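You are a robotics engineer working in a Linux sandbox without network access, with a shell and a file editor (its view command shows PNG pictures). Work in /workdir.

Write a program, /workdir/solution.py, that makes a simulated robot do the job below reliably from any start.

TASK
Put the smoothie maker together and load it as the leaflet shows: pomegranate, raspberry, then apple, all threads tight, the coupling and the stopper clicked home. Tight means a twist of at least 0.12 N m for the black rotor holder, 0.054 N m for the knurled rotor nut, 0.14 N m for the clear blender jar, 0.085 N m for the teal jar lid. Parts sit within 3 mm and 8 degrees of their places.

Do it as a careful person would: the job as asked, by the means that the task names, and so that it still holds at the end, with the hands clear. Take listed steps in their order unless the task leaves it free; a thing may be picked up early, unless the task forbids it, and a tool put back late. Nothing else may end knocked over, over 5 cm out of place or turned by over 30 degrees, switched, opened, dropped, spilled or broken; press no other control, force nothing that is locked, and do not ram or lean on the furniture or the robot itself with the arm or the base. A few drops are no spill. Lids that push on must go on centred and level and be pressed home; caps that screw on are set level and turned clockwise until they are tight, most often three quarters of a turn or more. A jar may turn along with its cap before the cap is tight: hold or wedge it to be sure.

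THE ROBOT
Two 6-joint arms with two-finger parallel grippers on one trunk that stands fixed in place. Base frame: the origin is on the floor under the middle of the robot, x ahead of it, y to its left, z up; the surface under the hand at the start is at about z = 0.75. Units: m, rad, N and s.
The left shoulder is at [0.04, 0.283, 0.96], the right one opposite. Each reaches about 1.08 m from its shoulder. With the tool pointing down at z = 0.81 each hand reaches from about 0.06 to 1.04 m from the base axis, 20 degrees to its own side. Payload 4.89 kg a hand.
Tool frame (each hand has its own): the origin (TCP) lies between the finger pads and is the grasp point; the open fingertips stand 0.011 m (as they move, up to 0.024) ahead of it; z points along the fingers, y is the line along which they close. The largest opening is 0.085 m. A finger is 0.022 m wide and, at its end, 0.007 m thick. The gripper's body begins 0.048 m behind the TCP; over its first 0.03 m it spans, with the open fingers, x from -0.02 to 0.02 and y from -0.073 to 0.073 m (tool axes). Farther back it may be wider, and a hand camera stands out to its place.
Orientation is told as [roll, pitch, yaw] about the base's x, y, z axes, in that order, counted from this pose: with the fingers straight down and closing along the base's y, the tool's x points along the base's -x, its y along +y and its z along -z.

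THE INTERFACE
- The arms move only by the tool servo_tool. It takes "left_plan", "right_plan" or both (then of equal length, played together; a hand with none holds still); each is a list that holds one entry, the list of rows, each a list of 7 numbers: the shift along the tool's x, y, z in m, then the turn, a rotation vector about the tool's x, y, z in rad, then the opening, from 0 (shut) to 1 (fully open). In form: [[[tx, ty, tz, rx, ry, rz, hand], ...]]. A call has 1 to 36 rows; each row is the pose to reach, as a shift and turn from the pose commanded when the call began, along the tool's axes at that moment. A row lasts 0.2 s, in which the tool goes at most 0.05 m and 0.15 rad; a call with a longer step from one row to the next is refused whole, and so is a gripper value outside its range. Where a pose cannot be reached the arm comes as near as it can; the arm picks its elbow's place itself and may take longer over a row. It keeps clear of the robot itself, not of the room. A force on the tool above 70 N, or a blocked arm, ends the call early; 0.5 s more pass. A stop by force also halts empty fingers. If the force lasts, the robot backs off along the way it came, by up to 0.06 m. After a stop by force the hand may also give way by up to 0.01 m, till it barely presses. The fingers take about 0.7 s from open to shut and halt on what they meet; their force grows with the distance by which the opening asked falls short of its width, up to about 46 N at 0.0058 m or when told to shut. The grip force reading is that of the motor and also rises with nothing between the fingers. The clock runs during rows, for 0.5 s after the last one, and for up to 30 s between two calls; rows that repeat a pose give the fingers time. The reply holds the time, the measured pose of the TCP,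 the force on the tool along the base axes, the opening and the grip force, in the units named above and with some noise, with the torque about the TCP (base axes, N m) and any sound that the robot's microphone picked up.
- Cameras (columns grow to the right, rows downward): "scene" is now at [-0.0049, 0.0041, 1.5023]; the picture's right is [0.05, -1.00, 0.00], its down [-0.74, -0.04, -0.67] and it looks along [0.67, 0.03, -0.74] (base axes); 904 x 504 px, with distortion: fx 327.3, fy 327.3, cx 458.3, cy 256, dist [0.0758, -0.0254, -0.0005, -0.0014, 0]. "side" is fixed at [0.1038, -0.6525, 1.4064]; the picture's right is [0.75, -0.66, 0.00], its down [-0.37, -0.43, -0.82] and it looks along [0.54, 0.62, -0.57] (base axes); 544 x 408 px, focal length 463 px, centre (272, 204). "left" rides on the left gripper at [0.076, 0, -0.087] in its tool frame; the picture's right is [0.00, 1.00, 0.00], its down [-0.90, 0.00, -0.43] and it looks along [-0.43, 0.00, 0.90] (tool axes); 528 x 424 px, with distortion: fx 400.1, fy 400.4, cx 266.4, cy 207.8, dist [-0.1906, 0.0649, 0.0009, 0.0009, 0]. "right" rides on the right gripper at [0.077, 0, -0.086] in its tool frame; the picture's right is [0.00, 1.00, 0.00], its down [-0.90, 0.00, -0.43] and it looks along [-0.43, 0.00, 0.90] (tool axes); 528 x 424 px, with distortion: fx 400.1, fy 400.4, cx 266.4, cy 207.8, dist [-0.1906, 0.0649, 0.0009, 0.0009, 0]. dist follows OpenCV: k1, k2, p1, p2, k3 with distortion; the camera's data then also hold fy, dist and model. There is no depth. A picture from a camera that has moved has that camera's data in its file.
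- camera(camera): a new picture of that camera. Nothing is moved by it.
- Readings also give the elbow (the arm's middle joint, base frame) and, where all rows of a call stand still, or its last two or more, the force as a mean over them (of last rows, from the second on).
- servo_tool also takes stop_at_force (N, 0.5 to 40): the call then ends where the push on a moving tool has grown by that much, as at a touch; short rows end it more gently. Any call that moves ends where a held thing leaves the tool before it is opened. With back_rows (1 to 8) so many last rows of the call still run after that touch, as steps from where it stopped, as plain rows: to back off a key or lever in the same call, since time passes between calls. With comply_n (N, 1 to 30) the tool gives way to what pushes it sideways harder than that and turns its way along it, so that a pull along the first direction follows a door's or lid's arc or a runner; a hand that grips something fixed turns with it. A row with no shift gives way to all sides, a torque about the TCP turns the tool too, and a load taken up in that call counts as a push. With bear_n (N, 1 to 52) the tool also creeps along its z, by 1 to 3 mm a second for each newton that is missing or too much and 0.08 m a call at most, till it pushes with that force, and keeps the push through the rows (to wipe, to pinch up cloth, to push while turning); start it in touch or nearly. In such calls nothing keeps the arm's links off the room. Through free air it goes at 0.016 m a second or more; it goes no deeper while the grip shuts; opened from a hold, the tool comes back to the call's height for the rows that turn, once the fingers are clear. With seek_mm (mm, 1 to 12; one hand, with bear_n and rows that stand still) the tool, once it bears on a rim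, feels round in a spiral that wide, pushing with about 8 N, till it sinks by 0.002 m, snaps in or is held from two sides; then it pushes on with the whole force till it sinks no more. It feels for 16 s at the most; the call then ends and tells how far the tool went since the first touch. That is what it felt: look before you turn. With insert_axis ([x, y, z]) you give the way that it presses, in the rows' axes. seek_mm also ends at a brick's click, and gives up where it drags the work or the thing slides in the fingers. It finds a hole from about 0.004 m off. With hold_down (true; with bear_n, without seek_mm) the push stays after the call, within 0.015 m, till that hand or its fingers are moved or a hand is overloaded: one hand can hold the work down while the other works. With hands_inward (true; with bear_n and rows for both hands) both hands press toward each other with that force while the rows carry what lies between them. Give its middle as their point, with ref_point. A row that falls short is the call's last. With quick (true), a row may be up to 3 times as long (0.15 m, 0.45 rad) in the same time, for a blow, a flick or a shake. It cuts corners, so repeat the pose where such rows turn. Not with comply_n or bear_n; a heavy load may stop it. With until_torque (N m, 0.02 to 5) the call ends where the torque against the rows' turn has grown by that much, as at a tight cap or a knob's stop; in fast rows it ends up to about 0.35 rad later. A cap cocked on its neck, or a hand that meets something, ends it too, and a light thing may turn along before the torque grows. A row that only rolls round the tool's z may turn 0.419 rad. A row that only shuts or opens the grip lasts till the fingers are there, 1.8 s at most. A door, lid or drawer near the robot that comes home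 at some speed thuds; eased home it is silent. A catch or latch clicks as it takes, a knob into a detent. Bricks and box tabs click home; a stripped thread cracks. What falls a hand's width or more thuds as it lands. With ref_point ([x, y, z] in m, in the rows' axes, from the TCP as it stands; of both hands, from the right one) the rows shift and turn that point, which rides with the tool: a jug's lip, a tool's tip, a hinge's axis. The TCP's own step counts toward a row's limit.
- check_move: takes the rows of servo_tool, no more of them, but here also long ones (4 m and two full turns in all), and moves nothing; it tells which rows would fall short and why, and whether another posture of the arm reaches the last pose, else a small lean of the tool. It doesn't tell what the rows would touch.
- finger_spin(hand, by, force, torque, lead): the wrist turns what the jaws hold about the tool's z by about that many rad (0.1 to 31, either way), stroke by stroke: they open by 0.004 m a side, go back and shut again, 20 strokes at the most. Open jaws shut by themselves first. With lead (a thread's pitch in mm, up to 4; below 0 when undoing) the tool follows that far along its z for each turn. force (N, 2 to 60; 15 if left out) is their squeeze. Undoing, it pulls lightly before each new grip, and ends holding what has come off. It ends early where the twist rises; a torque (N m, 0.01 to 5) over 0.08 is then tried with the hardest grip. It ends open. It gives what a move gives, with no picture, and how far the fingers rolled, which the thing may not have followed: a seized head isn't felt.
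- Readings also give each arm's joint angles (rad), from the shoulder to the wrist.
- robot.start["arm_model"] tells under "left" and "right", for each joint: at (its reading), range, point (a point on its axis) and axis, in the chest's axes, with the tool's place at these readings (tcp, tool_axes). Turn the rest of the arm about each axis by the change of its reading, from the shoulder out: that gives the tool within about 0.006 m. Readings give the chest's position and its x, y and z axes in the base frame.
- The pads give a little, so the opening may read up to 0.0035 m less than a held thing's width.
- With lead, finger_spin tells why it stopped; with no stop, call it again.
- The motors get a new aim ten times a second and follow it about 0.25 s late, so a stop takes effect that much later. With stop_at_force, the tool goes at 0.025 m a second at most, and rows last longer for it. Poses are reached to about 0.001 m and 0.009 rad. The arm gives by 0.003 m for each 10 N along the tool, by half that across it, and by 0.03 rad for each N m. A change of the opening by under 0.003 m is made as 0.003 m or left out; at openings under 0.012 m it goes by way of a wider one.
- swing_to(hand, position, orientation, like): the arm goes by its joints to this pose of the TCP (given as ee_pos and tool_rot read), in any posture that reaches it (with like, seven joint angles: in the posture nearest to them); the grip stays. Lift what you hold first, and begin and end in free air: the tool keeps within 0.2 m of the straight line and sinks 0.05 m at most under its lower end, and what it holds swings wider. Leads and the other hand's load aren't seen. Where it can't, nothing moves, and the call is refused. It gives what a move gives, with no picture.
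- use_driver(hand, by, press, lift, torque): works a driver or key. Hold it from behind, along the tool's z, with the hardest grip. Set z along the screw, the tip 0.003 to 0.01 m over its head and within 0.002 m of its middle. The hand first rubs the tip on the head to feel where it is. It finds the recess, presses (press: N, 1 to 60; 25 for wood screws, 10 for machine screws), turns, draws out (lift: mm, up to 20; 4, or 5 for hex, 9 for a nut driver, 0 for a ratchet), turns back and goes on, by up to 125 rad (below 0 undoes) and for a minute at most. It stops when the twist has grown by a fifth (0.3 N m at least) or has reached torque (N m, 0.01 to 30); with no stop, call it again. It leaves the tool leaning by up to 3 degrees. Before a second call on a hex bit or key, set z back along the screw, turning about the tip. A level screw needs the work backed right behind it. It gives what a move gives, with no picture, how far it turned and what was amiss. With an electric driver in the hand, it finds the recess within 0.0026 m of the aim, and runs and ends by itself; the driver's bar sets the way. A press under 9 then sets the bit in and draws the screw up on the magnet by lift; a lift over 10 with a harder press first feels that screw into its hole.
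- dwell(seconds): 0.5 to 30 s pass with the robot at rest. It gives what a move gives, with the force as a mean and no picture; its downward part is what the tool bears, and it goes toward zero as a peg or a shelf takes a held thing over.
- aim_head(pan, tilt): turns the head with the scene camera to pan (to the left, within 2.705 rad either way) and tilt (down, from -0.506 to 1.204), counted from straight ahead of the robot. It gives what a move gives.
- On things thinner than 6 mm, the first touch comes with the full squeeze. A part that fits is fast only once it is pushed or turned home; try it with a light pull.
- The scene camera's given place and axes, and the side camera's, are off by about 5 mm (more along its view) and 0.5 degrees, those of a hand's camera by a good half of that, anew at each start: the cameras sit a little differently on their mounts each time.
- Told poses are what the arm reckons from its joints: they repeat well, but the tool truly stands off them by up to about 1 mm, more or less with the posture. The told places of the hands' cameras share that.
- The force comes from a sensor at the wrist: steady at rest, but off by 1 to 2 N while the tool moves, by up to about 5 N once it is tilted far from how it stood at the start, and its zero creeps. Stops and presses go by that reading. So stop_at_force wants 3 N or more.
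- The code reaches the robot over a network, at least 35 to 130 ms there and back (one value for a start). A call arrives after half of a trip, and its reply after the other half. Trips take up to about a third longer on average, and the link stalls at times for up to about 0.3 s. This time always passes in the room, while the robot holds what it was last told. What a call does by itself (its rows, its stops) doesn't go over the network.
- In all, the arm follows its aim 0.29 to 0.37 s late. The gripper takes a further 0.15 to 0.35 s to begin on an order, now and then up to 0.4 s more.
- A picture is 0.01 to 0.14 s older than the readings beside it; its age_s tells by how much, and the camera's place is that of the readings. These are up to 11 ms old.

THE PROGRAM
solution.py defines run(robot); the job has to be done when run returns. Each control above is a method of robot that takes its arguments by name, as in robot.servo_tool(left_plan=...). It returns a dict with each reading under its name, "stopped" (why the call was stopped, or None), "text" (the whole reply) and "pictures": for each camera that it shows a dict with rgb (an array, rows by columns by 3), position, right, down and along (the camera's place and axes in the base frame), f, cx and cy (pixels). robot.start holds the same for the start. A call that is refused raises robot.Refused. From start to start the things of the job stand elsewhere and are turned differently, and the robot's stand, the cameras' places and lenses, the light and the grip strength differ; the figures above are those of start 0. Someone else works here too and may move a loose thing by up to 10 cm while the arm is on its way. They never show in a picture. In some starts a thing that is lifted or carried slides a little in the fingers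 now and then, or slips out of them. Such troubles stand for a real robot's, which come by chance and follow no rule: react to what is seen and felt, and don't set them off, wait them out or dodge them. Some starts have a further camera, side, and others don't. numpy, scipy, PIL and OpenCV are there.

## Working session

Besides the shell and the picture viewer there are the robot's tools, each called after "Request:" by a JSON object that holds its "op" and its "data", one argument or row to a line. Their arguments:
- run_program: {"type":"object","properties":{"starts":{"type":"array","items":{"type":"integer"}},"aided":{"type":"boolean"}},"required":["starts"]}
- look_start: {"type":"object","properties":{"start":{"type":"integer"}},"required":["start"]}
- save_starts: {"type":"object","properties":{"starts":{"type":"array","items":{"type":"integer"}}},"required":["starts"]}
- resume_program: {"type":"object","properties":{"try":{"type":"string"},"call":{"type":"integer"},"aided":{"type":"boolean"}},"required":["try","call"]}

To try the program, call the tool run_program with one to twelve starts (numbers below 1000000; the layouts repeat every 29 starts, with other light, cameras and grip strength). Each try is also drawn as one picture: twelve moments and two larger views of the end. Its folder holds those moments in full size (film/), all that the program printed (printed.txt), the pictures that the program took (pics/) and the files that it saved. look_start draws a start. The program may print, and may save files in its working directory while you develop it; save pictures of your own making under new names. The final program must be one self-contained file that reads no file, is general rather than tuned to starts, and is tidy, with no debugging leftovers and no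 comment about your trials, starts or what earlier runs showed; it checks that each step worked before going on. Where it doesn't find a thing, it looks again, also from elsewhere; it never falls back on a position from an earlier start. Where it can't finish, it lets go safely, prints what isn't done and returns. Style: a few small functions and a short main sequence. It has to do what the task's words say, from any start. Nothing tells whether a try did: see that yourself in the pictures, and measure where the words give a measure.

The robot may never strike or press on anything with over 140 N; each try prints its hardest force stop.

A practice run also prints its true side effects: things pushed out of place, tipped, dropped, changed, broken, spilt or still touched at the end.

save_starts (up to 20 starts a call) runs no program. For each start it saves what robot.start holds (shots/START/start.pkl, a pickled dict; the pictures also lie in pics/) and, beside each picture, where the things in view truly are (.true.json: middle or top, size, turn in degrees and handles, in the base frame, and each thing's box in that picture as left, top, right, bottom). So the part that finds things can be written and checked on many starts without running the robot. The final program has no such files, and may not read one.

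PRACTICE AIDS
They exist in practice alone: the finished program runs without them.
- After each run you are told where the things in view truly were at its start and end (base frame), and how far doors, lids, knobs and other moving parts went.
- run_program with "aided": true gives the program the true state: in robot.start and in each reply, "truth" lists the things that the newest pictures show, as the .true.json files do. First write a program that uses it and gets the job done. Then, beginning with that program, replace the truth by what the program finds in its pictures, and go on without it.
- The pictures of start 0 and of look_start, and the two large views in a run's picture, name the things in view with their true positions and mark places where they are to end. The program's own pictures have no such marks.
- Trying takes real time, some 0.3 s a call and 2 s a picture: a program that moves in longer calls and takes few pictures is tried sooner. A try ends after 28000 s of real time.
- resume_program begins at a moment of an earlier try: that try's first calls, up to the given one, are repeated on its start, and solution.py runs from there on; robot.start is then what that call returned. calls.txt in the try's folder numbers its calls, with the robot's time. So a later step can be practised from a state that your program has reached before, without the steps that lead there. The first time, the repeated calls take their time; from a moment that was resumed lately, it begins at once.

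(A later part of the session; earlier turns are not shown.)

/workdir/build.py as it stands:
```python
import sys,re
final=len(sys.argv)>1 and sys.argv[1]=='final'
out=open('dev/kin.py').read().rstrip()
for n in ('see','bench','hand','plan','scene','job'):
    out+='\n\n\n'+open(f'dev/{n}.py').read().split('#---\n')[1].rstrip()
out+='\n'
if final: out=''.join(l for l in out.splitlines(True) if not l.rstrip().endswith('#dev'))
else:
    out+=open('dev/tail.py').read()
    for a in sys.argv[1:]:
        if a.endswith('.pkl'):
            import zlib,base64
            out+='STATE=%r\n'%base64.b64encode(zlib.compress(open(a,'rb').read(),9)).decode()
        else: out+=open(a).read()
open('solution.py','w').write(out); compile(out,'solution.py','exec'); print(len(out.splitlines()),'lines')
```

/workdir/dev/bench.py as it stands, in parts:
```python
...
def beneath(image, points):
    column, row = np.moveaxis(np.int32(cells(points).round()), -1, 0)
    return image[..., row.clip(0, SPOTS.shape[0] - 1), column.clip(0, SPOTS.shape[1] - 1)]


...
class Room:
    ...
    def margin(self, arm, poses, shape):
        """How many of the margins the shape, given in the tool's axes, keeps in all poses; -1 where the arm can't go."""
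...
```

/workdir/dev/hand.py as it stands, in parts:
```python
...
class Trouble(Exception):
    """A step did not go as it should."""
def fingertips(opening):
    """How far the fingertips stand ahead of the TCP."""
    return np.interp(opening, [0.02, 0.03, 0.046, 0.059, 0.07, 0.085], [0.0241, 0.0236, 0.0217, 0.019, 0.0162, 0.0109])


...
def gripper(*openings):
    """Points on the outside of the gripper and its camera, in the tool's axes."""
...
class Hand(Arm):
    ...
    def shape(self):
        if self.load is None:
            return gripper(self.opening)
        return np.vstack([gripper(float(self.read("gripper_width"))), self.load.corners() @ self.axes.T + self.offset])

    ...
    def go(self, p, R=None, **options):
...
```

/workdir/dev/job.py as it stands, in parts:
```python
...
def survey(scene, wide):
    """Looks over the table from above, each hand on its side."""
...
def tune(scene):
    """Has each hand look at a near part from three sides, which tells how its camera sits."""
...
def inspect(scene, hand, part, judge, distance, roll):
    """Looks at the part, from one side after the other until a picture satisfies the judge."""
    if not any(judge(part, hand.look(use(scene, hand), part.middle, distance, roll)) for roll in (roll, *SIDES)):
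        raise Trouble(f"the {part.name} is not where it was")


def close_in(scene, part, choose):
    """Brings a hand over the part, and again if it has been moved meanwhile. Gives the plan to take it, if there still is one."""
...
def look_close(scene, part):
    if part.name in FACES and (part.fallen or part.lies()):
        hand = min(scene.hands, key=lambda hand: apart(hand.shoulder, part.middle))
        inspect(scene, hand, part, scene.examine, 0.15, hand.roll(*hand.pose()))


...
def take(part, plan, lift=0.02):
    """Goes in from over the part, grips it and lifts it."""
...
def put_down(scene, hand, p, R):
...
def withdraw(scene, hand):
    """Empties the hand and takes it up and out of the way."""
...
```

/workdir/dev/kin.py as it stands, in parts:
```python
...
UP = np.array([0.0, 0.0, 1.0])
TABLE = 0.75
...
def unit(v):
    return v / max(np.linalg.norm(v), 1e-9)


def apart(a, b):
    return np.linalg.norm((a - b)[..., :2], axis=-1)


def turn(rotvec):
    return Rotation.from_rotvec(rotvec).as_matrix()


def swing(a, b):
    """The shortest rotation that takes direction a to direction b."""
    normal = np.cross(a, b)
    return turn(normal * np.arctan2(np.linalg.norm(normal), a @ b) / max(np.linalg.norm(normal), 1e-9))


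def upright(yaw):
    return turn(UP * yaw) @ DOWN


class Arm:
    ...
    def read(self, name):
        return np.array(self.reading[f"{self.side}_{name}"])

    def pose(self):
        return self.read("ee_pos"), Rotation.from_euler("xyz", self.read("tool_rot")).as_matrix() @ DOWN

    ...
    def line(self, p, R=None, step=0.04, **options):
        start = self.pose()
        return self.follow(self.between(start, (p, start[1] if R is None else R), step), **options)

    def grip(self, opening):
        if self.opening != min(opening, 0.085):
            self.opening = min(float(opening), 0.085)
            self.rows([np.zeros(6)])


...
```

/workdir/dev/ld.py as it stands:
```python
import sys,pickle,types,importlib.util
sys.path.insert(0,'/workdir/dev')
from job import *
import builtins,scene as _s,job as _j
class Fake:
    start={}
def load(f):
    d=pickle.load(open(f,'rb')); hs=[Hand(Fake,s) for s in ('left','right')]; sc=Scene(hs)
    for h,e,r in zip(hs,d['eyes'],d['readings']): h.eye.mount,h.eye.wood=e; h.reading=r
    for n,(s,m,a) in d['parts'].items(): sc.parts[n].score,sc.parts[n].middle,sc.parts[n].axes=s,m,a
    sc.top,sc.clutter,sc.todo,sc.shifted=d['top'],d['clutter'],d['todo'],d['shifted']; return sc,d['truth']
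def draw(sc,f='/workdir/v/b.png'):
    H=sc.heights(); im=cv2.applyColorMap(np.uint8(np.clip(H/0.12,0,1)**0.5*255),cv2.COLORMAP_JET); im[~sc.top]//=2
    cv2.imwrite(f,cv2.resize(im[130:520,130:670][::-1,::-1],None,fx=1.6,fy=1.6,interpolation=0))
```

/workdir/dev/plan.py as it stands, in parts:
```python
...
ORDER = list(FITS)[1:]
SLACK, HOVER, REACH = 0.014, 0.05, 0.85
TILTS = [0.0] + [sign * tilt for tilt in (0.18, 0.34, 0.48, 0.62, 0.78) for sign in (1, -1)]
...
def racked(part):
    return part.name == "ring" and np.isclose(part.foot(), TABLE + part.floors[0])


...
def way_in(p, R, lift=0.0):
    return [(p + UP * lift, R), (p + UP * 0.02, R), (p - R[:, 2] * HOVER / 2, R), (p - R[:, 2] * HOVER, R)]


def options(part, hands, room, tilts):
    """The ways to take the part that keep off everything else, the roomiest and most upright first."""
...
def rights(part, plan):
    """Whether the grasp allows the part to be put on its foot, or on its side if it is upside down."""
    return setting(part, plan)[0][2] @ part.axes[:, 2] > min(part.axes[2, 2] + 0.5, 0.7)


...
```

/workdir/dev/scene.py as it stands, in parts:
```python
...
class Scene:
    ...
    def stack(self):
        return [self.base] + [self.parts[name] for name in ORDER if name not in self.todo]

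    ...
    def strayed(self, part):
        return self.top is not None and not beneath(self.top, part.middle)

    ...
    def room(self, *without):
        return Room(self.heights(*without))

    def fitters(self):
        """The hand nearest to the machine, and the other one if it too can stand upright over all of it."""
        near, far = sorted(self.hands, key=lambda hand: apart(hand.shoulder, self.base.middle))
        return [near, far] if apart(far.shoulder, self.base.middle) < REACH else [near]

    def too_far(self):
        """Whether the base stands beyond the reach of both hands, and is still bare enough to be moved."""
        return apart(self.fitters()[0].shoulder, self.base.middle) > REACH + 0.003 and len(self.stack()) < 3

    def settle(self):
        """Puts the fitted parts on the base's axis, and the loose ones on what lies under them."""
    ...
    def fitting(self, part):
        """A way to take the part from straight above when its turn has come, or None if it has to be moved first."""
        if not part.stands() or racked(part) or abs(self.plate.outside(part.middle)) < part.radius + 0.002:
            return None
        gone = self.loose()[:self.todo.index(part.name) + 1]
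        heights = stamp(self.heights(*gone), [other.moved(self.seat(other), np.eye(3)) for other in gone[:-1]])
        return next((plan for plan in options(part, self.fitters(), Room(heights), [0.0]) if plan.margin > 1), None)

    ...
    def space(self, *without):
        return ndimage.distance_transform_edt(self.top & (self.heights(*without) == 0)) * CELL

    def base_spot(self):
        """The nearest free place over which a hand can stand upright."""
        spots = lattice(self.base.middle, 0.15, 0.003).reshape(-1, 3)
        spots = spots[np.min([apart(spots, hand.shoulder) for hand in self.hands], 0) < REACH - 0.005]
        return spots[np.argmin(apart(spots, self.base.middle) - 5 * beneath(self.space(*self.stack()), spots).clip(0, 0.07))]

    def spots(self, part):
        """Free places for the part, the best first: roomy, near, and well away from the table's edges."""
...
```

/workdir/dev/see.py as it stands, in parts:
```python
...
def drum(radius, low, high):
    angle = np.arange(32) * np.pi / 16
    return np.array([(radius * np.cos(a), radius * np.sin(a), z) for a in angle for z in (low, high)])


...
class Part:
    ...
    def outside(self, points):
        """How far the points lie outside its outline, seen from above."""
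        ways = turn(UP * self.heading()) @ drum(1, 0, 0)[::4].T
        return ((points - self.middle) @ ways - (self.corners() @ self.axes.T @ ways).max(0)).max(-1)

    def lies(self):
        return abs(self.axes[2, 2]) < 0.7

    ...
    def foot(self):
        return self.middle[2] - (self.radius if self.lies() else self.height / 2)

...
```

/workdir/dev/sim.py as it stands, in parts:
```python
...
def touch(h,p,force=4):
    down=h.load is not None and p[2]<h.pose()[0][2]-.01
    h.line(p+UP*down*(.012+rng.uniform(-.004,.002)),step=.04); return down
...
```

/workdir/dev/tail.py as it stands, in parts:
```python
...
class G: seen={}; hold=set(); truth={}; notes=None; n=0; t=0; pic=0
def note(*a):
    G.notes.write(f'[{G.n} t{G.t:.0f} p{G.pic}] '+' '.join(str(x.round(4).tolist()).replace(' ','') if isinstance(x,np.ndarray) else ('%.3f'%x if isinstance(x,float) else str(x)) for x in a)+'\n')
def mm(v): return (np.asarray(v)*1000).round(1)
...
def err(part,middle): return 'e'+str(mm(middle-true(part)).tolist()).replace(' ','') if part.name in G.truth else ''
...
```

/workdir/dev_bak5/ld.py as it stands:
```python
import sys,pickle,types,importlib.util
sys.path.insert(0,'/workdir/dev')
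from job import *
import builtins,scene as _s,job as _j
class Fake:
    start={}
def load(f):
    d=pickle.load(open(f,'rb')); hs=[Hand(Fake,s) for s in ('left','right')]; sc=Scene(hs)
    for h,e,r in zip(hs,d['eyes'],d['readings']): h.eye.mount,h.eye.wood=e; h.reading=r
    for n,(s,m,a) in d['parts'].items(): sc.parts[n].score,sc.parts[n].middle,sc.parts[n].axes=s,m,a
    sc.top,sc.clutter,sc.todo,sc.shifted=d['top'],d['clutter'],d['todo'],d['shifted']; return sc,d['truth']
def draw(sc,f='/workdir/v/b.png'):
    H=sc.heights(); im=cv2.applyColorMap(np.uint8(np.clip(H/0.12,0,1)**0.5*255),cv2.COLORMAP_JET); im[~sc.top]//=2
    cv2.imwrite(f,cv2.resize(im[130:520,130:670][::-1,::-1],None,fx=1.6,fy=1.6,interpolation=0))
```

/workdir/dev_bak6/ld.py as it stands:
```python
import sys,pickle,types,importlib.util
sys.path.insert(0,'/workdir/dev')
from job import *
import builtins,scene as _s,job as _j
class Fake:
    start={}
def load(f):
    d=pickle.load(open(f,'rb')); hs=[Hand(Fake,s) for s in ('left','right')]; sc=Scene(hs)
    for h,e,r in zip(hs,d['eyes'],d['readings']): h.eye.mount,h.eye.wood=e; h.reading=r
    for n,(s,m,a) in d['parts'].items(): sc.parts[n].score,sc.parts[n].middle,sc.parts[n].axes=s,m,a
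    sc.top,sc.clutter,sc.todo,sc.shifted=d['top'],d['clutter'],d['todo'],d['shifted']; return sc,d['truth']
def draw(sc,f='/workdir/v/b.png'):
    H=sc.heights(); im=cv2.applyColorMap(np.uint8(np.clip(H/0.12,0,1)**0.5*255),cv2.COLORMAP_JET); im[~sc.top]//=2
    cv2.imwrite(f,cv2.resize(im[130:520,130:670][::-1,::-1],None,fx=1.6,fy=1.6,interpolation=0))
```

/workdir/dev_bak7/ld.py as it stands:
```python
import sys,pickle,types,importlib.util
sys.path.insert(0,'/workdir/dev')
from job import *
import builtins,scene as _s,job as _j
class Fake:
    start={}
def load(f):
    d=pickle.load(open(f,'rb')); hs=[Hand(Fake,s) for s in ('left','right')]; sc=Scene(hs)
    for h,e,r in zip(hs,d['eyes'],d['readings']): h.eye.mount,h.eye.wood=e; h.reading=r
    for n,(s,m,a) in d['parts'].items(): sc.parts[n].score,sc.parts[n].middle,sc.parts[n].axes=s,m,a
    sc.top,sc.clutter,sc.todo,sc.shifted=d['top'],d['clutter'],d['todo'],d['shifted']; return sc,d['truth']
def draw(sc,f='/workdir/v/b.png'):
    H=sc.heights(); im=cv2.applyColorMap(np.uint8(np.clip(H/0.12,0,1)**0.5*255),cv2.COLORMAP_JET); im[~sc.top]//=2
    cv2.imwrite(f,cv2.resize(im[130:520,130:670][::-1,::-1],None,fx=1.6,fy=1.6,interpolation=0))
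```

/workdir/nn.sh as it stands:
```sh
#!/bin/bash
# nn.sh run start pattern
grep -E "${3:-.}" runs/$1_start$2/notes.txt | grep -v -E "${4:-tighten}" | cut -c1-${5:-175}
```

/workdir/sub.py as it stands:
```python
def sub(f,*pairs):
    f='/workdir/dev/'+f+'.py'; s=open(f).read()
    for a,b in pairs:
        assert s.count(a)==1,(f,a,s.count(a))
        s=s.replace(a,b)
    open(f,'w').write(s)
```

```bash
cd /workdir; cat > /tmp/e4.py <<'EOF'
import sys; sys.path.insert(0,'/workdir')
from sub import sub
sub('scene',
('''            if part.middle is not None and not self.strayed(part):
                floor = max(under.height * (under.outside(part.middle) < 0) for under in (self.plate, self.board))
                if self.board.outside(part.middle) > 0 or part.foot() < TABLE + 0.012:
                    part.middle = part.middle + UP * (TABLE + floor - part.foot())
''','''            if part.middle is not None and not self.strayed(part) and part.foot() < TABLE + 0.012:
                floor = max(mat.height * (mat.outside(part.middle) < 0) for mat in (self.plate, self.board) if mat.middle is not None)
                part.middle = part.middle + UP * (TABLE + floor - part.foot())
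'''))
sub('see',('''floors=(0.016, 0.0), leans=()),''','''floors=stand, leans=()),'''),('''turns=6, floors=(0.016, 0.0), leans''','''turns=6, floors=stand, leans'''),
('''    puck, plate = drum(0.023, 0, 0.026), (0.0, 0.007)''','''    puck, plate, stand = drum(0.023, 0, 0.026), (0.0, 0.007), (0.016, 0.007, 0.0)'''))
sub('job',
('''    was_fallen, part.fallen = part.fallen, True
    if np.linalg.norm(hand.pose()[0] - plan.p) > 0.0045:
        raise Trouble(f"the fingers met something beside the {part.name}")
    hand.grip(0)
''','''    if np.linalg.norm(hand.pose()[0] - plan.p) < 0.0045:
        hand.grip(0)
'''),
('''        raise Trouble(f"the {part.name} is not in the grip")
    part.fallen = was_fallen
''','''        part.fallen = True
        raise Trouble(f"the {part.name} is not in the grip")
'''))
EOF
python3 /tmp/e4.py; export OMP_NUM_THREADS=1; cat /tmp/p0.txt; timeout 560 python3 dev/sim.py n 1 | cut -c1-150
```

```text
203  bas 70/41 cou 59/10 lid 67/21 ras 59/25 pom 54/11 app 53/21 rin 44/07 hol 49/12 sto 61/24 jar 51/25 nut 48/26 rot 38/20
204  bas 68/44 cou 53/10 lid 66/21 ras 65/18 pom 57/13 app 54/12 rin 44/07 hol 49/16 sto 60/30 jar 45/17 nut 46/23 rot 32/17
0 9s ring:l30/4 roto:l0/4 jar:l37/4 ...........
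1 13s base:r0/4 coup:l10/4 ring:l30/4 roto:l0/4 appl:r0/4 jar:r36/4 ...........
10 13s ring:l30/4 pome:r0/4 jar:l10/4 jar:r36/4 ...........
11 11s coup:l10/4 ring:l30/4 roto:l0/4 pome:r0/4 jar:r40/3 ...........
12 14s ring:l30/4 roto:l0/4 appl:r10/3 jar:l29/4 jar:r37/4 roto:r10/4 ...........
14 15s ring:l30/4 roto:l0/4 nut:l45/4 rasp:r0/4 appl:r10/3 lid:l0/4 jar:r10/4 ...........
16 14s ring:l30/4 pome:r0/4 rasp:l0/4 appl:r0/4 lid:l10/4 jar:l36/4 ...........
19 13s hold:l0/4 ring:l30/4 roto:l0/4 nut:r10/3 appl:r0/4 jar:l37/4 ...........
2 12s base:r0/4 ring:l30/4 roto:l0/4 rasp:r0/4 appl:l0/4 jar:l36/4 ...........
20 11s ring:l30/4 pome:r0/4 jar:r36/4 ...........
21 13s hold:l36/4 ring:l30/4 pome:r0/4 stop:r10/4 jar:l36/4 ...........
23 18s base:r0/4 coup:l0/4 hold:l0/4 ring:l30/4 roto:l0/4 rasp:r19/4 stop:l0/4 jar:l30/4 jar:r36/4 ...........
24 15s base:r0/4 coup:l10/4 hold:l10/4 ring:l30/4 roto:l0/4 nut:l10/3 rasp:l0/4 jar:l36/4 ...........
26 9s ring:l30/4 roto:l10/4 jar:l40/4 ...........
28 12s base:r0/4 ring:l30/4 roto:l0/4 appl:r0/4 lid:l0/4 jar:r36/4 ...........
3 10s ring:l30/4 appl:r0/4 jar:r36/2 ...........
4 11s base:l0/4 ring:l30/4 pome:r0/4 rasp:r0/4 jar:r46/2 ...........
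5 13s base:r0/4 ring:l30/4 roto:l0/4 nut:r10/4 pome:r0/4 rasp:r0/4 jar:l36/4 ...........
6 14s coup:l10/4 ring:l30/4 rasp:r0/4 appl:r0/4 stop:r10/4 jar:l36/4 ...........
7 12s hold:l10/4 ring:l30/4 roto:l28/4 rasp:r19/4 jar:l36/4 ...........
8 15s coup:l10/4 ring:l30/4 roto:l19/4 pome:r0/4 rasp:r0/4 jar:l40/4 coup:r19/4 ...........
9 17s ring:l30/4 pome:r0/4 rasp:r0/4 appl:l0/4 jar:l21/3 jar:l37/4 ...........
```

```bash
cd /workdir; export OMP_NUM_THREADS=1; ps aux | grep "dev/t25" | grep -v grep | wc -l; tail -n +3 /tmp/p0.txt; (for s in 11 12 13; do python3 dev/sim.py f $s; done > /tmp/f1.txt 2>&1 &) ; sleep 540; tail -n +3 /tmp/p0.txt | wc -l; grep -c . /tmp/f1.txt; grep FAIL /tmp/f1.txt | cut -c1-220
```

```text
1
205  bas 70/42 cou 62/04 lid 66/21 ras 68/18 pom 51/13 app 56/17 rin 40/06 hol 53/15 sto 59/28 jar 53/26 nut 49/26 rot 37/18
206  bas 72/39 cou 64/05 lid 66/21 ras 61/13 pom 61/15 app 57/14 rin 43/06 hol 49/16 sto 62/25 jar 53/19 nut 55/27 rot 41/18
207  bas 71/41 cou 62/03 lid 68/18 ras 64/19 pom 59/16 app 54/13 rin 40/05 hol 54/19 sto 60/28 jar 44/19 nut 49/31 rot 43/18
208  bas 69/42 cou 63/04 lid 67/20 ras 66/15 pom 61/15 app 55/13 rin 45/07 hol 51/14 sto 60/24 jar 40/23 nut 51/29 rot 38/19
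10
40
16 15s ring:l30/4 pome:r0/4 rasp:l0/4 appl:r0/4 lid:l10/4 jar:l36/4 [coup L [0.74 0.14]] nut:l0/4 stop:l0/4 FAIL no way to take the coupling ['ready', 'make_room', 'next_errand']
3 8s ring:l30/4 appl:r0/4 jar:r36/3 ...[roto S [ 0.85 -0.01]] FAIL no way to take the rotor ['ready', 'make_room', 'next_errand']
```

```bash
cd /workdir; export OMP_NUM_THREADS=1; tail -n +7 /tmp/p0.txt; (for s in 14 15 16; do python3 dev/sim.py f $s; done > /tmp/f2.txt 2>&1 &) ; cat > dev/t27.py <<'EOF'
import sys; sys.path.insert(0,'/workdir/dev')
import builtins; builtins.note=lambda *a:None
from ld import *
for f,n in zip(sys.argv[1::2],sys.argv[2::2]):
    sc=pickle.load(open(f,'rb')); p=sc.parts[n]; print(n,p.middle.round(3),p.axes[:,2].round(2),'base',sc.base.middle.round(3),'d %.3f'%apart(p.middle,sc.base.middle),'gap %.3f'%beneath(sc.space(p),p.middle),len(sc.stack()))
    o=options(p,sc.hands,sc.room(p),TILTS); print(len(o),[(x.hand.side[0],x.margin,rights(p,x)) for x in o[:12]],len(sc.spots(p)))
EOF
python3 dev/t27.py /tmp/fail_16_f_1*.pkl coupling /tmp/fail_3_f_1*.pkl rotor; ls /tmp/fail_*_f_1?.pkl
```

```text
209  bas 69/42 cou 49/04 lid 67/19 ras 67/26 pom 48/15 app 60/11 rin 41/06 hol 59/17 sto 58/24 jar 52/17 nut 47/30 rot 37/18
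210  bas 67/40 cou 59/04 lid 66/20 ras 62/20 pom 58/14 app 53/11 rin 38/07 hol 53/15 sto 59/23 jar 50/17 nut 50/28 rot 37/20
211  bas 67/36 cou 53/05 lid 69/22 ras 58/14 pom 55/13 app 55/43 rin 45/08 hol 54/20 sto 60/24 jar 39/15 nut 53/25 rot 35/17
212  bas 63/45 cou 60/07 lid 62/20 ras 61/18 pom 59/14 app 55/13 rin 44/08 hol 54/12 sto 58/27 jar 52/22 nut 49/28 rot 38/17
213  bas 68/41 cou 59/04 lid 60/18 ras 58/25 pom 61/13 app 45/12 rin 44/07 hol 57/13 sto 56/25 jar 44/24 nut 50/25 rot 35/18
214  bas 66/38 cou 56/11 lid 60/19 ras 65/18 pom 58/12 app 47/14 rin 46/05 hol 56/14 sto 56/26 jar 50/19 nut 49/27 rot 35/16
coupling [0.738 0.14  0.76 ] [0.91 0.41 0.  ] base [0.776 0.048 0.788] d 0.100 gap 0.035 1
0 [] 307
rotor [ 0.854 -0.006  0.755] [0. 0. 1.] base [ 0.768 -0.001  0.788] d 0.086 gap 0.030 4
0 [] 434
/tmp/fail_16_f_11.pkl
/tmp/fail_3_f_11.pkl
```

```bash
cd /workdir; export OMP_NUM_THREADS=1; cat > dev/t28.py <<'EOF'
# how often can a part that has fallen near the machine not be taken, with and without a fingertip's reach
import sys; sys.path.insert(0,'/workdir/dev')
import builtins; builtins.note=lambda *a:None
from ld import *
rng=np.random.default_rng(int(sys.argv[1])); N=collections.Counter()
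import glob
for it in range(int(sys.argv[2])):
    sc,_=load(rng.choice(glob.glob('/workdir/lay/*.pkl'))); k=rng.integers(11); p=sc.parts[ORDER[k]]; sc.todo=ORDER[k:]
    if sc.too_far() or apart(sc.fitters()[0].shoulder,sc.base.middle)>REACH: sc.base.middle=sc.base_spot()
    for q in sc.stack()[1:]: q.axes=np.eye(3)
    j=sc.parts['jar']
    if k<5 and j.lies(): j.axes=np.eye(3); j.middle=sc.spots(j)[0]+UP*.061
    sc.settle(); u=rng.uniform(); p.axes=turn(UP*rng.uniform(0,6.28))
    if u<.4 and p.leans: p.axes=p.axes@turn([0,np.pi/2,0])
    space=sc.space(p)
    for _ in range(99):
        a=rng.uniform(0,6.28); q=sc.base.middle+np.array([np.cos(a),np.sin(a),0])*rng.uniform(.06,.14)
        if beneath(space,q)>(max(p.radius,p.height/2) if p.lies() else p.radius)+.002: break
    else: continue
    p.middle=np.append(q[:2],TABLE+(p.radius if p.lies() else p.height/2)); sc.settle(); room=sc.room(p)
    ok=bool(options(p,sc.hands,room,TILTS)); tip=None
    if not ok:
        top=p.middle+UP*(p.middle[2]-p.foot())
        tip=any(room.margin(h,way_in(top-R[:,2]*fingertips(0),R),gripper(0.))>0 for t in TILTS for y in np.arange(24)*np.pi/12 for h in sc.hands for R in [upright(y)@turn([0,t,0])])
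        rad=unit((p.middle-sc.base.middle)*[1,1,0])
        print(p.name,'L' if p.lies() else 'S','d %.3f'%apart(p.middle,sc.base.middle),'gap %.3f'%beneath(space,p.middle),'dir',rad[:2].round(1),'axis.rad %.1f'%abs(p.axes[:,2]@rad),'tip',tip,flush=True)
    N[p.lies(),ok,tip]+=1
print(N)
EOF
timeout 570 python3 dev/t28.py 1 150; grep -c . /tmp/f1.txt /tmp/f2.txt; grep -h FAIL /tmp/f1.txt /tmp/f2.txt | sed 's/.*\(\[[a-z]* [SLI] \)/\1/' | cut -c1-200
```

```text
rotor S d 0.082 gap 0.023 dir [-1.  -0.3] axis.rad 0.0 tip True
coupling L d 0.139 gap 0.027 dir [0.6 0.8] axis.rad 0.9 tip True
rotor S d 0.110 gap 0.025 dir [-0.7  0.7] axis.rad 0.0 tip True
holder S d 0.093 gap 0.033 dir [-1.  0.] axis.rad 0.0 tip True
lid S d 0.091 gap 0.035 dir [ 1.  -0.1] axis.rad 0.0 tip True
lid S d 0.089 gap 0.032 dir [ 1.  -0.3] axis.rad 0.0 tip True
coupling L d 0.075 gap 0.018 dir [-0.3 -1. ] axis.rad 1.0 tip True
raspberry S d 0.093 gap 0.032 dir [ 0.9 -0.5] axis.rad 0.0 tip True
coupling L d 0.080 gap 0.024 dir [-1.  -0.1] axis.rad 0.1 tip True
nut L d 0.079 gap 0.016 dir [-0.6 -0.8] axis.rad 0.7 tip True
rotor S d 0.105 gap 0.031 dir [-1.  -0.2] axis.rad 0.0 tip True
rotor S d 0.088 gap 0.030 dir [ 0.9 -0.5] axis.rad 0.0 tip True
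stopper S d 0.078 gap 0.022 dir [ 1. -0.] axis.rad 0.0 tip False
nut S d 0.082 gap 0.019 dir [ 0.8 -0.6] axis.rad 0.0 tip True
coupling L d 0.086 gap 0.018 dir [ 0.7 -0.7] axis.rad 0.5 tip True
nut L d 0.084 gap 0.019 dir [0.6 0.8] axis.rad 0.7 tip True
Counter({(np.False_, True, None): 91, (np.True_, True, None): 43, (np.False_, False, True): 9, (np.True_, False, True): 6, (np.False_, False, False): 1})
/tmp/f1.txt:48
/tmp/f2.txt:5
[coup L [0.74 0.14]] nut:l0/4 stop:l0/4 FAIL no way to take the coupling ['ready', 'make_room', 'next_errand']
[roto S [ 0.85 -0.01]] FAIL no way to take the rotor ['ready', 'make_room', 'next_errand']
```

```bash
cd /workdir; cat > /tmp/e5.py <<'EOF'
import sys; sys.path.insert(0,'/workdir')
from sub import sub
sub('plan',
('''def way_in(''','''def presses(part, tilts):
    """Tool poses that have the lowest edge of the shut fingers on top of the part."""
    for tilt, k in itertools.product(tilts, range(24)):
        R = upright(k * np.pi / 12) @ turn([0, tilt, 0])
        top = part.middle + UP * (part.middle[2] - part.foot())
        yield top - R[:, 2] * fingertips(0) + R[:, 0] * 0.009 * np.sign(R[2, 0].round(3)), R, 0.0


def way_in('''),
('''def options(part, hands, room, tilts):''','''def options(part, hands, room, tilts, kind=None):'''),
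('''    kind = rack_grasps if racked(part) else lying_grasps if part.lies() else grasps
''','''    kind = kind or (rack_grasps if racked(part) else lying_grasps if part.lies() else grasps)
'''))
sub('scene',
('''    def next_errand(self''','''    def drag(self, part):
        """A way to put a fingertip on the part and draw it to where there is more room, or None."""
        room, space = self.room(part), self.space(part)
        way = max(drum(0.025, 0, 0), key=lambda way: beneath(space, part.middle + way))
        for plan in options(part, self.hands, room, TILTS, presses):
            if room.margin(plan.hand, way_in(plan.p + way, plan.R), gripper(0.0)) > 0:
                return plan._replace(put=(plan.p + way, plan.R))

    def next_errand(self'''),
('''        if stuck:
            raise Trouble(f"no way to take the {stuck[0].name}")''','''        return stuck[0] if stuck else None'''))
sub('job',
('''def make_room(''','''def draw_out(scene, part):
    """Draws a part that is too hemmed in to be gripped a little way over the table."""
    plan = close_in(scene, part, scene.drag)
    if plan is None:
        raise Trouble(f"there is no way to take the {part.name}")
    hand, way = plan.hand, plan.put[0] - plan.p
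    hand.grip(0)
    if not hand.touch(plan.p + plan.R[:, 2] * 0.004, 3):
        raise Trouble(f"the {part.name} is not felt")
    note("drag", part.name, part.lies(), mm(way), mm(hand.pose()[0] - plan.p), hand.read("ft_force"))  #dev
    hand.line(hand.pose()[0] + way, step=0.002, bear_n=3)
    note("  dragged", mm(hand.pose()[0] - plan.p), hand.read("ft_force"))  #dev
    hand.go(hand.pose()[0] - plan.R[:, 2] * HOVER, step=0.01)
    part.middle, part.fallen = part.middle + way * (0.7 if part.lies() else 1), True
    look_close(scene, part)


def make_room('''),
('''                look_close(scene, part)
    raise Trouble("the parts can't''','''                look_close(scene, part)
        elif not scene.fitting(part):
            draw_out(scene, part)
    raise Trouble("the parts can't'''))
EOF
python3 /tmp/e5.py; cat dev/x4.py; cat > dev/x8.py <<'EOF'

def assemble(scene, again):
    for hand in scene.hands: withdraw(scene, hand)
    survey(scene, again)
    if not scene.tuned: tune(scene)
    for name, lie in (("nut",0),("lid",0),("stopper",0),("holder",0),("apple",0),("rotor",2),("coupling",1),("nut",1),("stopper",1),("jar",0)):
        part = scene.parts[name]
        try:
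            if lie:
                plan = close_in(scene, part, lambda part: next(iter(options(part, scene.hands, scene.room(part), [0.78,-0.78] if lie==1 else TILTS)), None))
                take(part, plan); hand = plan.hand
                tip = swing(UP, unit(-plan.R[:, 2] * [1, 1, 0])) if lie==1 else np.eye(3)
                room = scene.room(); ok=False
                for spot in scene.spots(part)[:60:3]:
                    for k in range(24):
                        Q = turn(UP*k*np.pi/12) @ tip; mid = spot + UP*(part.radius+0.003 if lie==1 else part.height/2)
                        p, R = mid + Q @ (plan.p - part.middle), Q @ plan.R
                        if not ok and room.margin(hand, way_in(p + UP*0.006, R), hand.shape()) > 3: put_down(scene, hand, p, R); ok=True
                part.fallen=True; look_close(scene, part)
            G.hold=set()
            draw_out(scene, part)
            inspect(scene, scene.hands[0] if part.middle[1]>0 else scene.hands[1], part, scene.locate, 0.24, 0)
            note("AFTER", name, tilt(part), err(part, part.middle))
        except Trouble as e:
            note("TROUBLE", e)
            for hand in scene.hands: withdraw(scene, hand)
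    scene.todo.clear()
EOF
python3 build.py dev/x8.py;  grep -c . /tmp/f1.txt /tmp/f2.txt; grep -h FAIL /tmp/f1.txt /tmp/f2.txt | sed 's/.*\(\[[a-z]* [SLI] \)/\1/' | cut -c1-200
```

```text
_aim=aim; DROPPED=set(); RNG=np.random.default_rng()
def aim(scene,hand,part):
    if part.name not in DROPPED:
        DROPPED.add(part.name); p,R=hand.pose(); a=RNG.uniform(0,6.28)
        hand.go(p+UP*RNG.uniform(.08,.2)); p,R=hand.pose()
        Q=turn(np.array([np.cos(a),np.sin(a),0])*RNG.uniform(0,.45))@R
        if hand.reaches(p,Q): hand.go(p,Q)
        hand.opening=float(hand.read('gripper_width'))+.01; hand.rows([np.zeros(6)]*8); hand.snap()
        note('DROP',part.name,'h %.2f'%(p[2]-TABLE),'tilt',tilt(part),mm(true(part)-p))
        raise Trouble('dropped for practice')
    return _aim(scene,hand,part)
1462 lines
/tmp/f1.txt:51
/tmp/f2.txt:8
[coup L [0.74 0.14]] nut:l0/4 stop:l0/4 FAIL no way to take the coupling ['ready', 'make_room', 'next_errand']
[roto S [ 0.85 -0.01]] FAIL no way to take the rotor ['ready', 'make_room', 'next_errand']
[pome L [0.69 0.05]] stop:l0/2 FAIL no way to take the pomegranate ['ready', 'make_room', 'next_errand']
```

Request:
{"op": "run_program", "data": {
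  "starts": [3,10],
  "aided": true
}}

```text
start 3: the program ran to its end; ended at 688 s after 351 calls; force stops 0; side effects: none; picture: runs/068_start3/film.png
truly, at the start (base frame, m): white motor base middle [0.767, -0.001, 0.788], turned -91.0 degrees; pink sealing ring middle [0.815, 0.223, 0.768], turned -99.0 degrees; steel rotor middle [0.905, 0.21, 0.771], turned -99.0 degrees; frozen pomegranate puck middle [0.903, -0.233, 0.763], turned 11.0 degrees; frozen raspberry puck middle [0.599, -0.038, 0.763], turned -103.0 degrees; frozen apple puck middle [0.754, -0.153, 0.77], turned -109.0 degrees; orange drive coupling middle [0.735, 0.198, 0.757], turned -37.0 degrees; black rotor holder middle [0.527, 0.159, 0.777], turned -57.0 degrees; knurled rotor nut middle [0.857, 0.135, 0.756], turned 39.0 degrees; clear blender jar middle [0.907, 0.035, 0.779], turned -94.0 degrees; teal jar lid middle [0.643, 0.104, 0.76], turned -128.0 degrees; white stopper middle [0.767, 0.12, 0.759], turned 159.0 degrees; red bottle cap middle [0.68, -0.295, 0.758], turned -90.0 degrees; pink bottle cap middle [0.68, -0.365, 0.758], turned -90.0 degrees; pink bottle cap middle [0.745, -0.295, 0.758], turned -90.0 degrees; small drying board middle [0.857, 0.217, 0.76], turned -99.0 degrees
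truly, at the end (base frame, m): white motor base middle [0.767, -0.001, 0.788], turned -91.0 degrees; pink sealing ring middle [0.815, 0.224, 0.768], turned -99.0 degrees; steel rotor middle [0.561, 0.063, 0.755], turned -99.0 degrees; frozen pomegranate puck middle [0.903, -0.233, 0.763], turned 11.0 degrees; frozen raspberry puck middle [0.599, -0.038, 0.763], turned -103.0 degrees; frozen apple puck middle [0.749, -0.18, 0.768], turned -110.0 degrees; orange drive coupling middle [0.692, 0.245, 0.76], turned 35.0 degrees; black rotor holder middle [0.503, 0.164, 0.777], turned -57.0 degrees; knurled rotor nut middle [0.832, 0.137, 0.76], turned -6.0 degrees; clear blender jar middle [0.93, 0.048, 0.78], turned -5.0 degrees; teal jar lid middle [0.652, 0.126, 0.76], turned -128.0 degrees; white stopper middle [0.753, 0.122, 0.759], turned 92.0 degrees
The smoothie maker is put together and loaded.

start 10: the program crashed; ended at 525 s after 244 calls; force stops 0; side effects: none; picture: runs/068_start10/film.png
truly, at the start (base frame, m): white motor base middle [0.69, -0.096, 0.788], turned 85.0 degrees; pink sealing ring middle [0.725, 0.152, 0.768], turned -80.0 degrees; steel rotor middle [0.814, 0.169, 0.771], turned -80.0 degrees; frozen pomegranate puck middle [0.863, -0.117, 0.763], turned 121.0 degrees; frozen raspberry puck middle [0.551, -0.027, 0.763], turned -135.0 degrees; frozen apple puck middle [0.51, -0.165, 0.763], turned 28.0 degrees; orange drive coupling middle [0.594, 0.192, 0.757], turned 88.0 degrees; black rotor holder middle [0.826, 0.002, 0.777], turned 14.0 degrees; knurled rotor nut middle [0.575, 0.141, 0.756], turned 90.0 degrees; clear blender jar middle [0.94, 0.134, 0.779], turned -62.0 degrees; teal jar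 lid middle [0.68, 0.017, 0.76], turned -83.0 degrees; white stopper middle [0.584, -0.257, 0.759], turned -13.0 degrees; pomegranate shot bottle middle [0.77, -0.395, 0.79], turned -90.0 degrees; pink bottle cap middle [0.695, -0.395, 0.758], turned -90.0 degrees; red bottle cap middle [0.63, -0.395, 0.758], turned -90.0 degrees; apple shot bottle middle [0.77, -0.465, 0.79], turned -90.0 degrees
truly, at the end (base frame, m): white motor base middle [0.69, -0.096, 0.788], turned 85.0 degrees; pink sealing ring middle [0.725, 0.152, 0.768], turned -80.0 degrees; steel rotor middle [0.542, 0.068, 0.755], turned -80.0 degrees; frozen pomegranate puck middle [0.863, -0.117, 0.763], turned 121.0 degrees; frozen raspberry puck middle [0.551, -0.027, 0.763], turned -135.0 degrees; frozen apple puck middle [0.494, -0.148, 0.763], turned 28.0 degrees; orange drive coupling middle [0.57, 0.257, 0.76], turned 62.0 degrees; black rotor holder middle [0.814, 0.02, 0.777], turned 14.0 degrees; knurled rotor nut middle [0.512, 0.204, 0.756], turned 93.0 degrees; clear blender jar middle [0.94, 0.134, 0.779], turned -62.0 degrees; teal jar lid middle [0.667, 0.038, 0.76], turned -83.0 degrees; white stopper middle [0.559, -0.251, 0.759], turned -13.0 degrees
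Traceback (most recent call last):
  File "solution.py", line 1371, in run
    assemble(scene, again=bool(troubles))
    ~~~~~~~~^^^^^^^^^^^^^^^^^^^^^^^^^^^^^
  File "solution.py", line 1446, in assemble
    take(part, plan); hand = plan.hand
    ~~~~^^^^^^^^^^^^
  File "solution.py", line 1009, in take
    hand = plan.hand
           ^^^^^^^^^
AttributeError: 'NoneType' object has no attribute 'hand'
```

```bash
cd /workdir; for s in 3 10; do ./nn.sh 068 $s "drag|MOVED|EXAMINED|TROUBLE|>>" "xxx" 125 | sed 's/last seen.*//'; done
```

```text
[77 t196 p24] drag nut False [-23.1,-9.6,0.0] [0.5,0.2,-1.3] [0.4,-0.5,0.7]
[78 t196 p24] MOVED nut [-19.0,-9.0,0.0] tilt 0 
[78 t200 p24]   dragged [-22.8,-9.9,-1.1] [1.4,0.3,2.3]
[84 t209 p25] EXAMINED nut 0.80 0.64 seen 0 true 0 e[-1.2,-0.2,0.0]
[98 t232 p28] drag lid False [9.6,23.1,0.0] [-0.2,0.1,-1.1] [0.3,-0.5,1.3]
[99 t232 p28] MOVED lid [9.0,22.0,0.0] tilt 0 
[99 t235 p28]   dragged [9.9,22.9,-0.9] [-0.9,-2.1,5.0]
[104 t244 p29] EXAMINED lid 0.84 0.45 seen 0 true 0 e[-1.6,0.2,0.5]
[117 t267 p32] drag stopper False [-24.5,4.9,0.0] [0.2,-0.0,-1.0] [0.2,-0.4,0.3]
[118 t267 p32] MOVED stopper [-24.0,5.0,0.0] tilt 0 
[118 t270 p32]   dragged [-24.4,5.8,-1.0] [1.9,-0.6,2.3]
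[123 t277 p33] EXAMINED stopper 0.85 0.80 seen 0 true 0 e[-1.9,-0.3,0.0]
[137 t304 p36] drag holder False [-24.5,4.9,0.0] [-0.2,-0.4,-1.0] [0.7,-0.2,1.1]
[138 t304 p36] MOVED holder [-24.0,4.0,0.0] tilt 0 
[138 t307 p36]   dragged [-24.2,4.4,-0.9] [1.7,-1.3,2.7]
[156 t346 p39] drag apple False [-4.9,-24.5,0.0] [-0.0,0.2,-0.6] [0.4,0.4,0.8]
[157 t346 p39] MOVED apple [-4.0,-24.0,0.0] tilt 2 
[157 t350 p39]   dragged [-4.3,-24.2,-0.3] [0.9,1.4,2.8]
[158 t350 p39] MOVED apple [-1.0,-3.0,-2.0] tilt 16 
[162 t358 p40] EXAMINED apple 0.77 0.60 seen 0 true 16 e[0.3,-0.6,-5.0]
[199 t423 p47] drag rotor False [-24.5,4.9,0.0] [0.4,-0.6,-1.0] [0.4,-0.6,1.2]
[200 t423 p47] MOVED rotor [-20.0,3.0,0.0] tilt 0 
[200 t427 p47]   dragged [-24.4,4.3,-1.0] [0.8,-0.2,3.0]
[236 t487 p55] TROUBLE the coupling is not where it was
[260 t532 p59] EXAMINED nut 0.42 0.41 seen 0 true 85 e[-0.3,6.7,-4.0]
[279 t559 p63] drag nut False [-9.6,-23.1,0.0] [0.6,0.6,7.7] [0.6,-0.5,1.5]
[280 t559 p63] MOVED nut [-8.0,-22.0,0.0] tilt 90 
[280 t563 p63]   dragged [-9.3,-22.7,7.3] [1.0,0.5,2.4]
[286 t571 p64] EXAMINED nut 0.45 0.57 seen 90 true 90 e[-1.4,-0.5,0.4]
[307 t600 p69] EXAMINED stopper 0.66 0.74 seen 90 true 90 e[-1.3,0.7,-0.5]
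[317 t621 p71] drag stopper True [-17.7,-17.7,0.0] [0.2,0.1,-1.7] [0.7,-0.3,1.6]
[318 t621 p71] MOVED stopper [-9.0,-9.0,3.0] tilt 135 
[318 t624 p71]   dragged [-17.9,-17.7,-1.0] [0.0,-0.2,0.9]
[319 t624 p71] MOVED stopper [-9.0,-1.0,-6.0] tilt 180 
[323 t632 p72] EXAMINED stopper 0.77 0.72 seen 180 true 180 e[-0.9,-0.3,0.0]
[337 t660 p75] drag jar True [-13.9,20.8,0.0] [0.1,0.1,-0.9] [0.4,-0.2,1.4]
[338 t660 p75] MOVED jar [-5.0,15.0,0.0] tilt 90 
[338 t663 p75]   dragged [-14.5,19.5,-2.5] [0.1,-2.4,5.1]
[339 t663 p75] MOVED jar [28.0,-2.0,1.0] tilt 90 
[77 t189 p24] MOVED nut [-63.0,63.0,0.0] tilt 0 
[77 t193 p24] TROUBLE the nut is not felt
[96 t235 p26] drag lid False [-13.9,20.8,0.0] [-0.5,0.4,-0.7] [0.2,-0.6,0.7]
[97 t235 p26] MOVED lid [-13.0,21.0,0.0] tilt 0 
[97 t238 p26]   dragged [-13.6,20.9,-0.7] [1.0,-1.6,2.2]
[102 t247 p27] EXAMINED lid 0.83 0.45 seen 0 true 0 e[-0.0,-0.9,0.5]
[118 t280 p30] drag stopper False [-24.5,4.9,0.0] [0.5,-0.0,-0.4] [0.2,0.1,1.3]
[119 t280 p30] MOVED stopper [-25.0,6.0,0.0] tilt 0 
[119 t283 p30]   dragged [-24.1,5.4,-0.2] [1.6,-0.4,3.2]
[124 t290 p31] EXAMINED stopper 0.60 0.56 seen 0 true 0 e[0.2,1.4,0.0]
[138 t318 p34] drag holder False [-13.9,20.8,0.0] [-0.4,0.4,-0.4] [0.1,-0.1,0.9]
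[139 t318 p34] MOVED holder [-11.0,18.0,0.0] tilt 0 
[139 t321 p34]   dragged [-14.3,20.5,-0.6] [1.4,-1.5,3.2]
[159 t373 p37] drag apple False [-17.7,17.7,0.0] [-0.2,0.1,-0.4] [-2.1,-0.2,7.8]
[160 t373 p37] MOVED apple [-16.0,17.0,0.0] tilt 0 
[160 t376 p37]   dragged [-17.2,17.6,-0.4] [1.3,-1.1,3.1]
[165 t384 p38] EXAMINED apple 0.81 0.61 seen 0 true 0 e[-1.0,1.2,0.0]
[202 t450 p45] drag rotor False [-23.1,9.6,0.0] [-0.4,0.1,-0.6] [-0.3,-1.1,0.6]
[203 t450 p45] MOVED rotor [-17.0,7.0,0.0] tilt 0 
[203 t454 p45]   dragged [-22.8,9.2,-0.7] [1.0,-0.9,2.9]
[238 t513 p53] TROUBLE the coupling is not where it was
```

```bash
cd /workdir; awk -F'[[ ]' '$2>=218 && $2<=280' runs/068_start3/notes.txt | cut -c1-170; awk -F'[[ ]' '$2>=218 && $2<=280' runs/068_start10/notes.txt | cut -c1-170; python3 - <<'EOF'
import glob,cv2,numpy as np
fs=sorted((f for f in glob.glob('runs/068_start3/pics/*.png') if '/000' not in f),key=lambda f:int(f.split('/')[-1].split('_')[0]))
cv2.imwrite('v/a.png',np.hstack([cv2.imread(f) for f in (fs[51],fs[58])]))
EOF
```

```text
[224 t466 p52] examine coupling 0.64 0.00 0.08
[228 t470 p53] examine coupling 0.64 0.00 0.00
[232 t479 p54] examine coupling 0.64 0.00 0.08
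[236 t487 p55] examine coupling 0.64 0.00 0.00
[236 t487 p55] TROUBLE the coupling is not where it was
[246 t511 p56] locate nut was 0.52 near 0.76 far 0.76 e[-1.2,-0.2,0.0] moved [-0.3,0.0,0.0]
[250 t516 p57] hover nut left m 4 tilt 0.700 score 0.68 [0.3,0.0,0.0] e[-0.9,-0.2,0.0]
[253 t523 p57] gripped nut 0.0209 [0.2,0.1,-0.2]
[260 t532 p59] examine nut 0.52 0.42 0.41
[260 t532 p59] face nut 0.193 0.200
[260 t532 p59] EXAMINED nut 0.42 0.41 seen 0 true 85 e[-0.3,6.7,-4.0]
[264 t536 p60] locate nut was 0.52 near 0.48 far 0.47 e[-1.2,1.0,-4.0] moved [-0.9,-5.7,0.0]
[268 t542 p61] hover nut left m 4 tilt 0.000 score 0.38 [0.9,7.5,0.0] e[-0.3,8.5,-4.0]
[273 t548 p62] locate nut was 0.52 near 0.45 far 0.45 e[-2.1,1.0,-4.0] moved [-0.9,0.0,0.0]
[277 t554 p63] hover nut left m 4 tilt 0.000 score 0.38 [2.1,7.5,0.0] e[-0.0,8.5,-4.0]
[279 t559 p63] drag nut False [-9.6,-23.1,0.0] [0.6,0.6,7.7] [0.6,-0.5,1.5]
[280 t559 p63] MOVED nut [-8.0,-22.0,0.0] tilt 90 last seen 279 at [0.832, 0.137, 0.76]
[280 t563 p63]   dragged [-9.3,-22.7,7.3] [1.0,0.5,2.4]
[219 t483 p48] gripped coupling 0.0155 [-0.3,-0.2,0.5]
[226 t491 p50] examine coupling 0.61 0.00 0.00
[230 t496 p51] examine coupling 0.61 0.00 0.00
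[234 t504 p52] examine coupling 0.61 0.00 0.00
[238 t513 p53] examine coupling 0.61 0.00 0.00
[238 t513 p53] TROUBLE the coupling is not where it was
```

View /workdir/v/a.png

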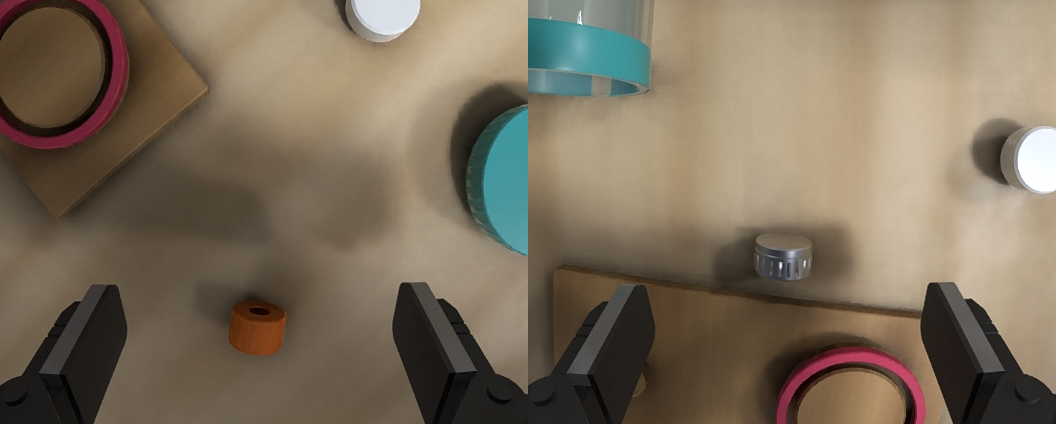

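```bash
cd /workdir; cat > /tmp/e6.py <<'EOF'
import sys; sys.path.insert(0,'/workdir')
from sub import sub
sub('scene',
('''        height = TABLE + part.middle[2] - part.foot()
''','''        before, height = part.middle, TABLE + part.middle[2] - part.foot()
'''),
('''        part.fallen = False
        return True
''','''        part.fallen = apart(before, part.middle) > 0.01
        return not part.fallen
'''),
('''        """Finds how a fallen part has come to rest, if this close picture shows it. Which end of a lying one is its top stays open."""''',
'''        """Finds how a fallen part has come to rest, and tells whether this close picture was good enough for that."""'''))
sub('job',
('''        raise Trouble(f"the {part.name} doesn't go in")''','''        part.fallen = True
        raise Trouble(f"the {part.name} doesn't go in")'''))
EOF
python3 /tmp/e6.py; ls runs/067_start111/*.pkl | tr '\n' ' '; python3 build.py runs/067_start111/scene305.pkl; sed -n '300,308p' runs/067_start111/calls.txt | tr '\n' ';'
```

```text
runs/067_start111/scene190.pkl runs/067_start111/scene240.pkl runs/067_start111/scene290.pkl runs/067_start111/scene305.pkl runs/067_start111/scene362.pkl runs/067_start111/scene381.pkl runs/067_start111/scene41.pkl runs/067_start111/scene437.pkl runs/067_start111/scene457.pkl runs/067_start111/scene513.pkl runs/067_start111/scene533.pkl runs/067_start111/scene589.pkl runs/067_start111/scene609.pkl runs/067_start111/scene665.pkl runs/067_start111/scene685.pkl 1437 lines
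300 533.5 s servo_tool;301 535.0 s servo_tool;302 535.1 s camera;303 536.4 s servo_tool;304 538.2 s servo_tool;305 538.8 s servo_tool;306 540.1 s servo_tool;307 541.4 s servo_tool;308 542.7 s servo_tool;
```

Request:
{"op": "resume_program", "data": {
  "try": "067_start111",
  "call": 305,
  "aided": true
}}

```text
start 111: the program ran to its end; ended at 2054 s after 873 calls; force stops 0; side effects: none; picture: runs/069_start111/film.png
truly, at the start (base frame, m): white motor base middle [0.82, -0.009, 0.788], turned -95.0 degrees; pink sealing ring middle [0.767, 0.221, 0.768], turned -103.0 degrees; steel rotor middle [0.855, 0.2, 0.771], turned -103.0 degrees; frozen pomegranate puck middle [0.592, -0.106, 0.763], turned -113.0 degrees; frozen raspberry puck middle [0.848, 0.11, 0.763], turned -88.0 degrees; frozen apple puck middle [0.649, -0.021, 0.763], turned -99.0 degrees; orange drive coupling middle [0.969, 0.231, 0.757], turned 153.0 degrees; black rotor holder middle [0.967, 0.297, 0.777], turned -14.0 degrees; knurled rotor nut middle [0.723, -0.005, 0.756], turned -29.0 degrees; clear blender jar middle [0.635, 0.233, 0.779], turned 95.0 degrees; teal jar lid middle [0.653, 0.089, 0.76], turned 169.0 degrees; white stopper middle [0.713, -0.063, 0.759], turned -90.0 degrees; red bottle cap middle [0.68, -0.295, 0.758], turned -90.0 degrees; pink bottle cap middle [0.745, -0.295, 0.758], turned -90.0 degrees; long white plate middle [0.8, -0.13, 0.753], turned -90.0 degrees; pomegranate shot bottle middle [0.82, -0.295, 0.79], turned -90.0 degrees
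truly, at the end (base frame, m): white motor base middle [0.807, 0.022, 0.788], turned -97.0 degrees; pink sealing ring middle [0.807, 0.022, 0.843], turned 41.0 degrees; steel rotor middle [0.807, 0.021, 0.859], turned -105.0 degrees; frozen pomegranate puck middle [0.804, 0.022, 0.889], turned -43.0 degrees; frozen raspberry puck middle [0.804, 0.023, 0.915], turned 141.0 degrees; frozen apple puck middle [0.807, 0.023, 0.941], turned -29.0 degrees; orange drive coupling middle [0.807, 0.022, 0.823], turned -154.0 degrees; black rotor holder middle [0.807, 0.022, 0.844], turned -156.0 degrees; knurled rotor nut middle [0.807, 0.022, 0.871], turned 170.0 degrees; clear blender jar middle [0.807, 0.022, 0.906], turned 172.0 degrees; teal jar lid middle [0.807, 0.022, 0.97], turned 150.0 degrees; white stopper middle [0.807, 0.022, 0.983], turned -38.0 degrees
Trouble: the ring is not where it was
Trouble: the nut has slid in the fingers
Trouble: the nut has slid in the fingers
Trouble: the stopper is not in the grip
The smoothie maker is put together and loaded.
```

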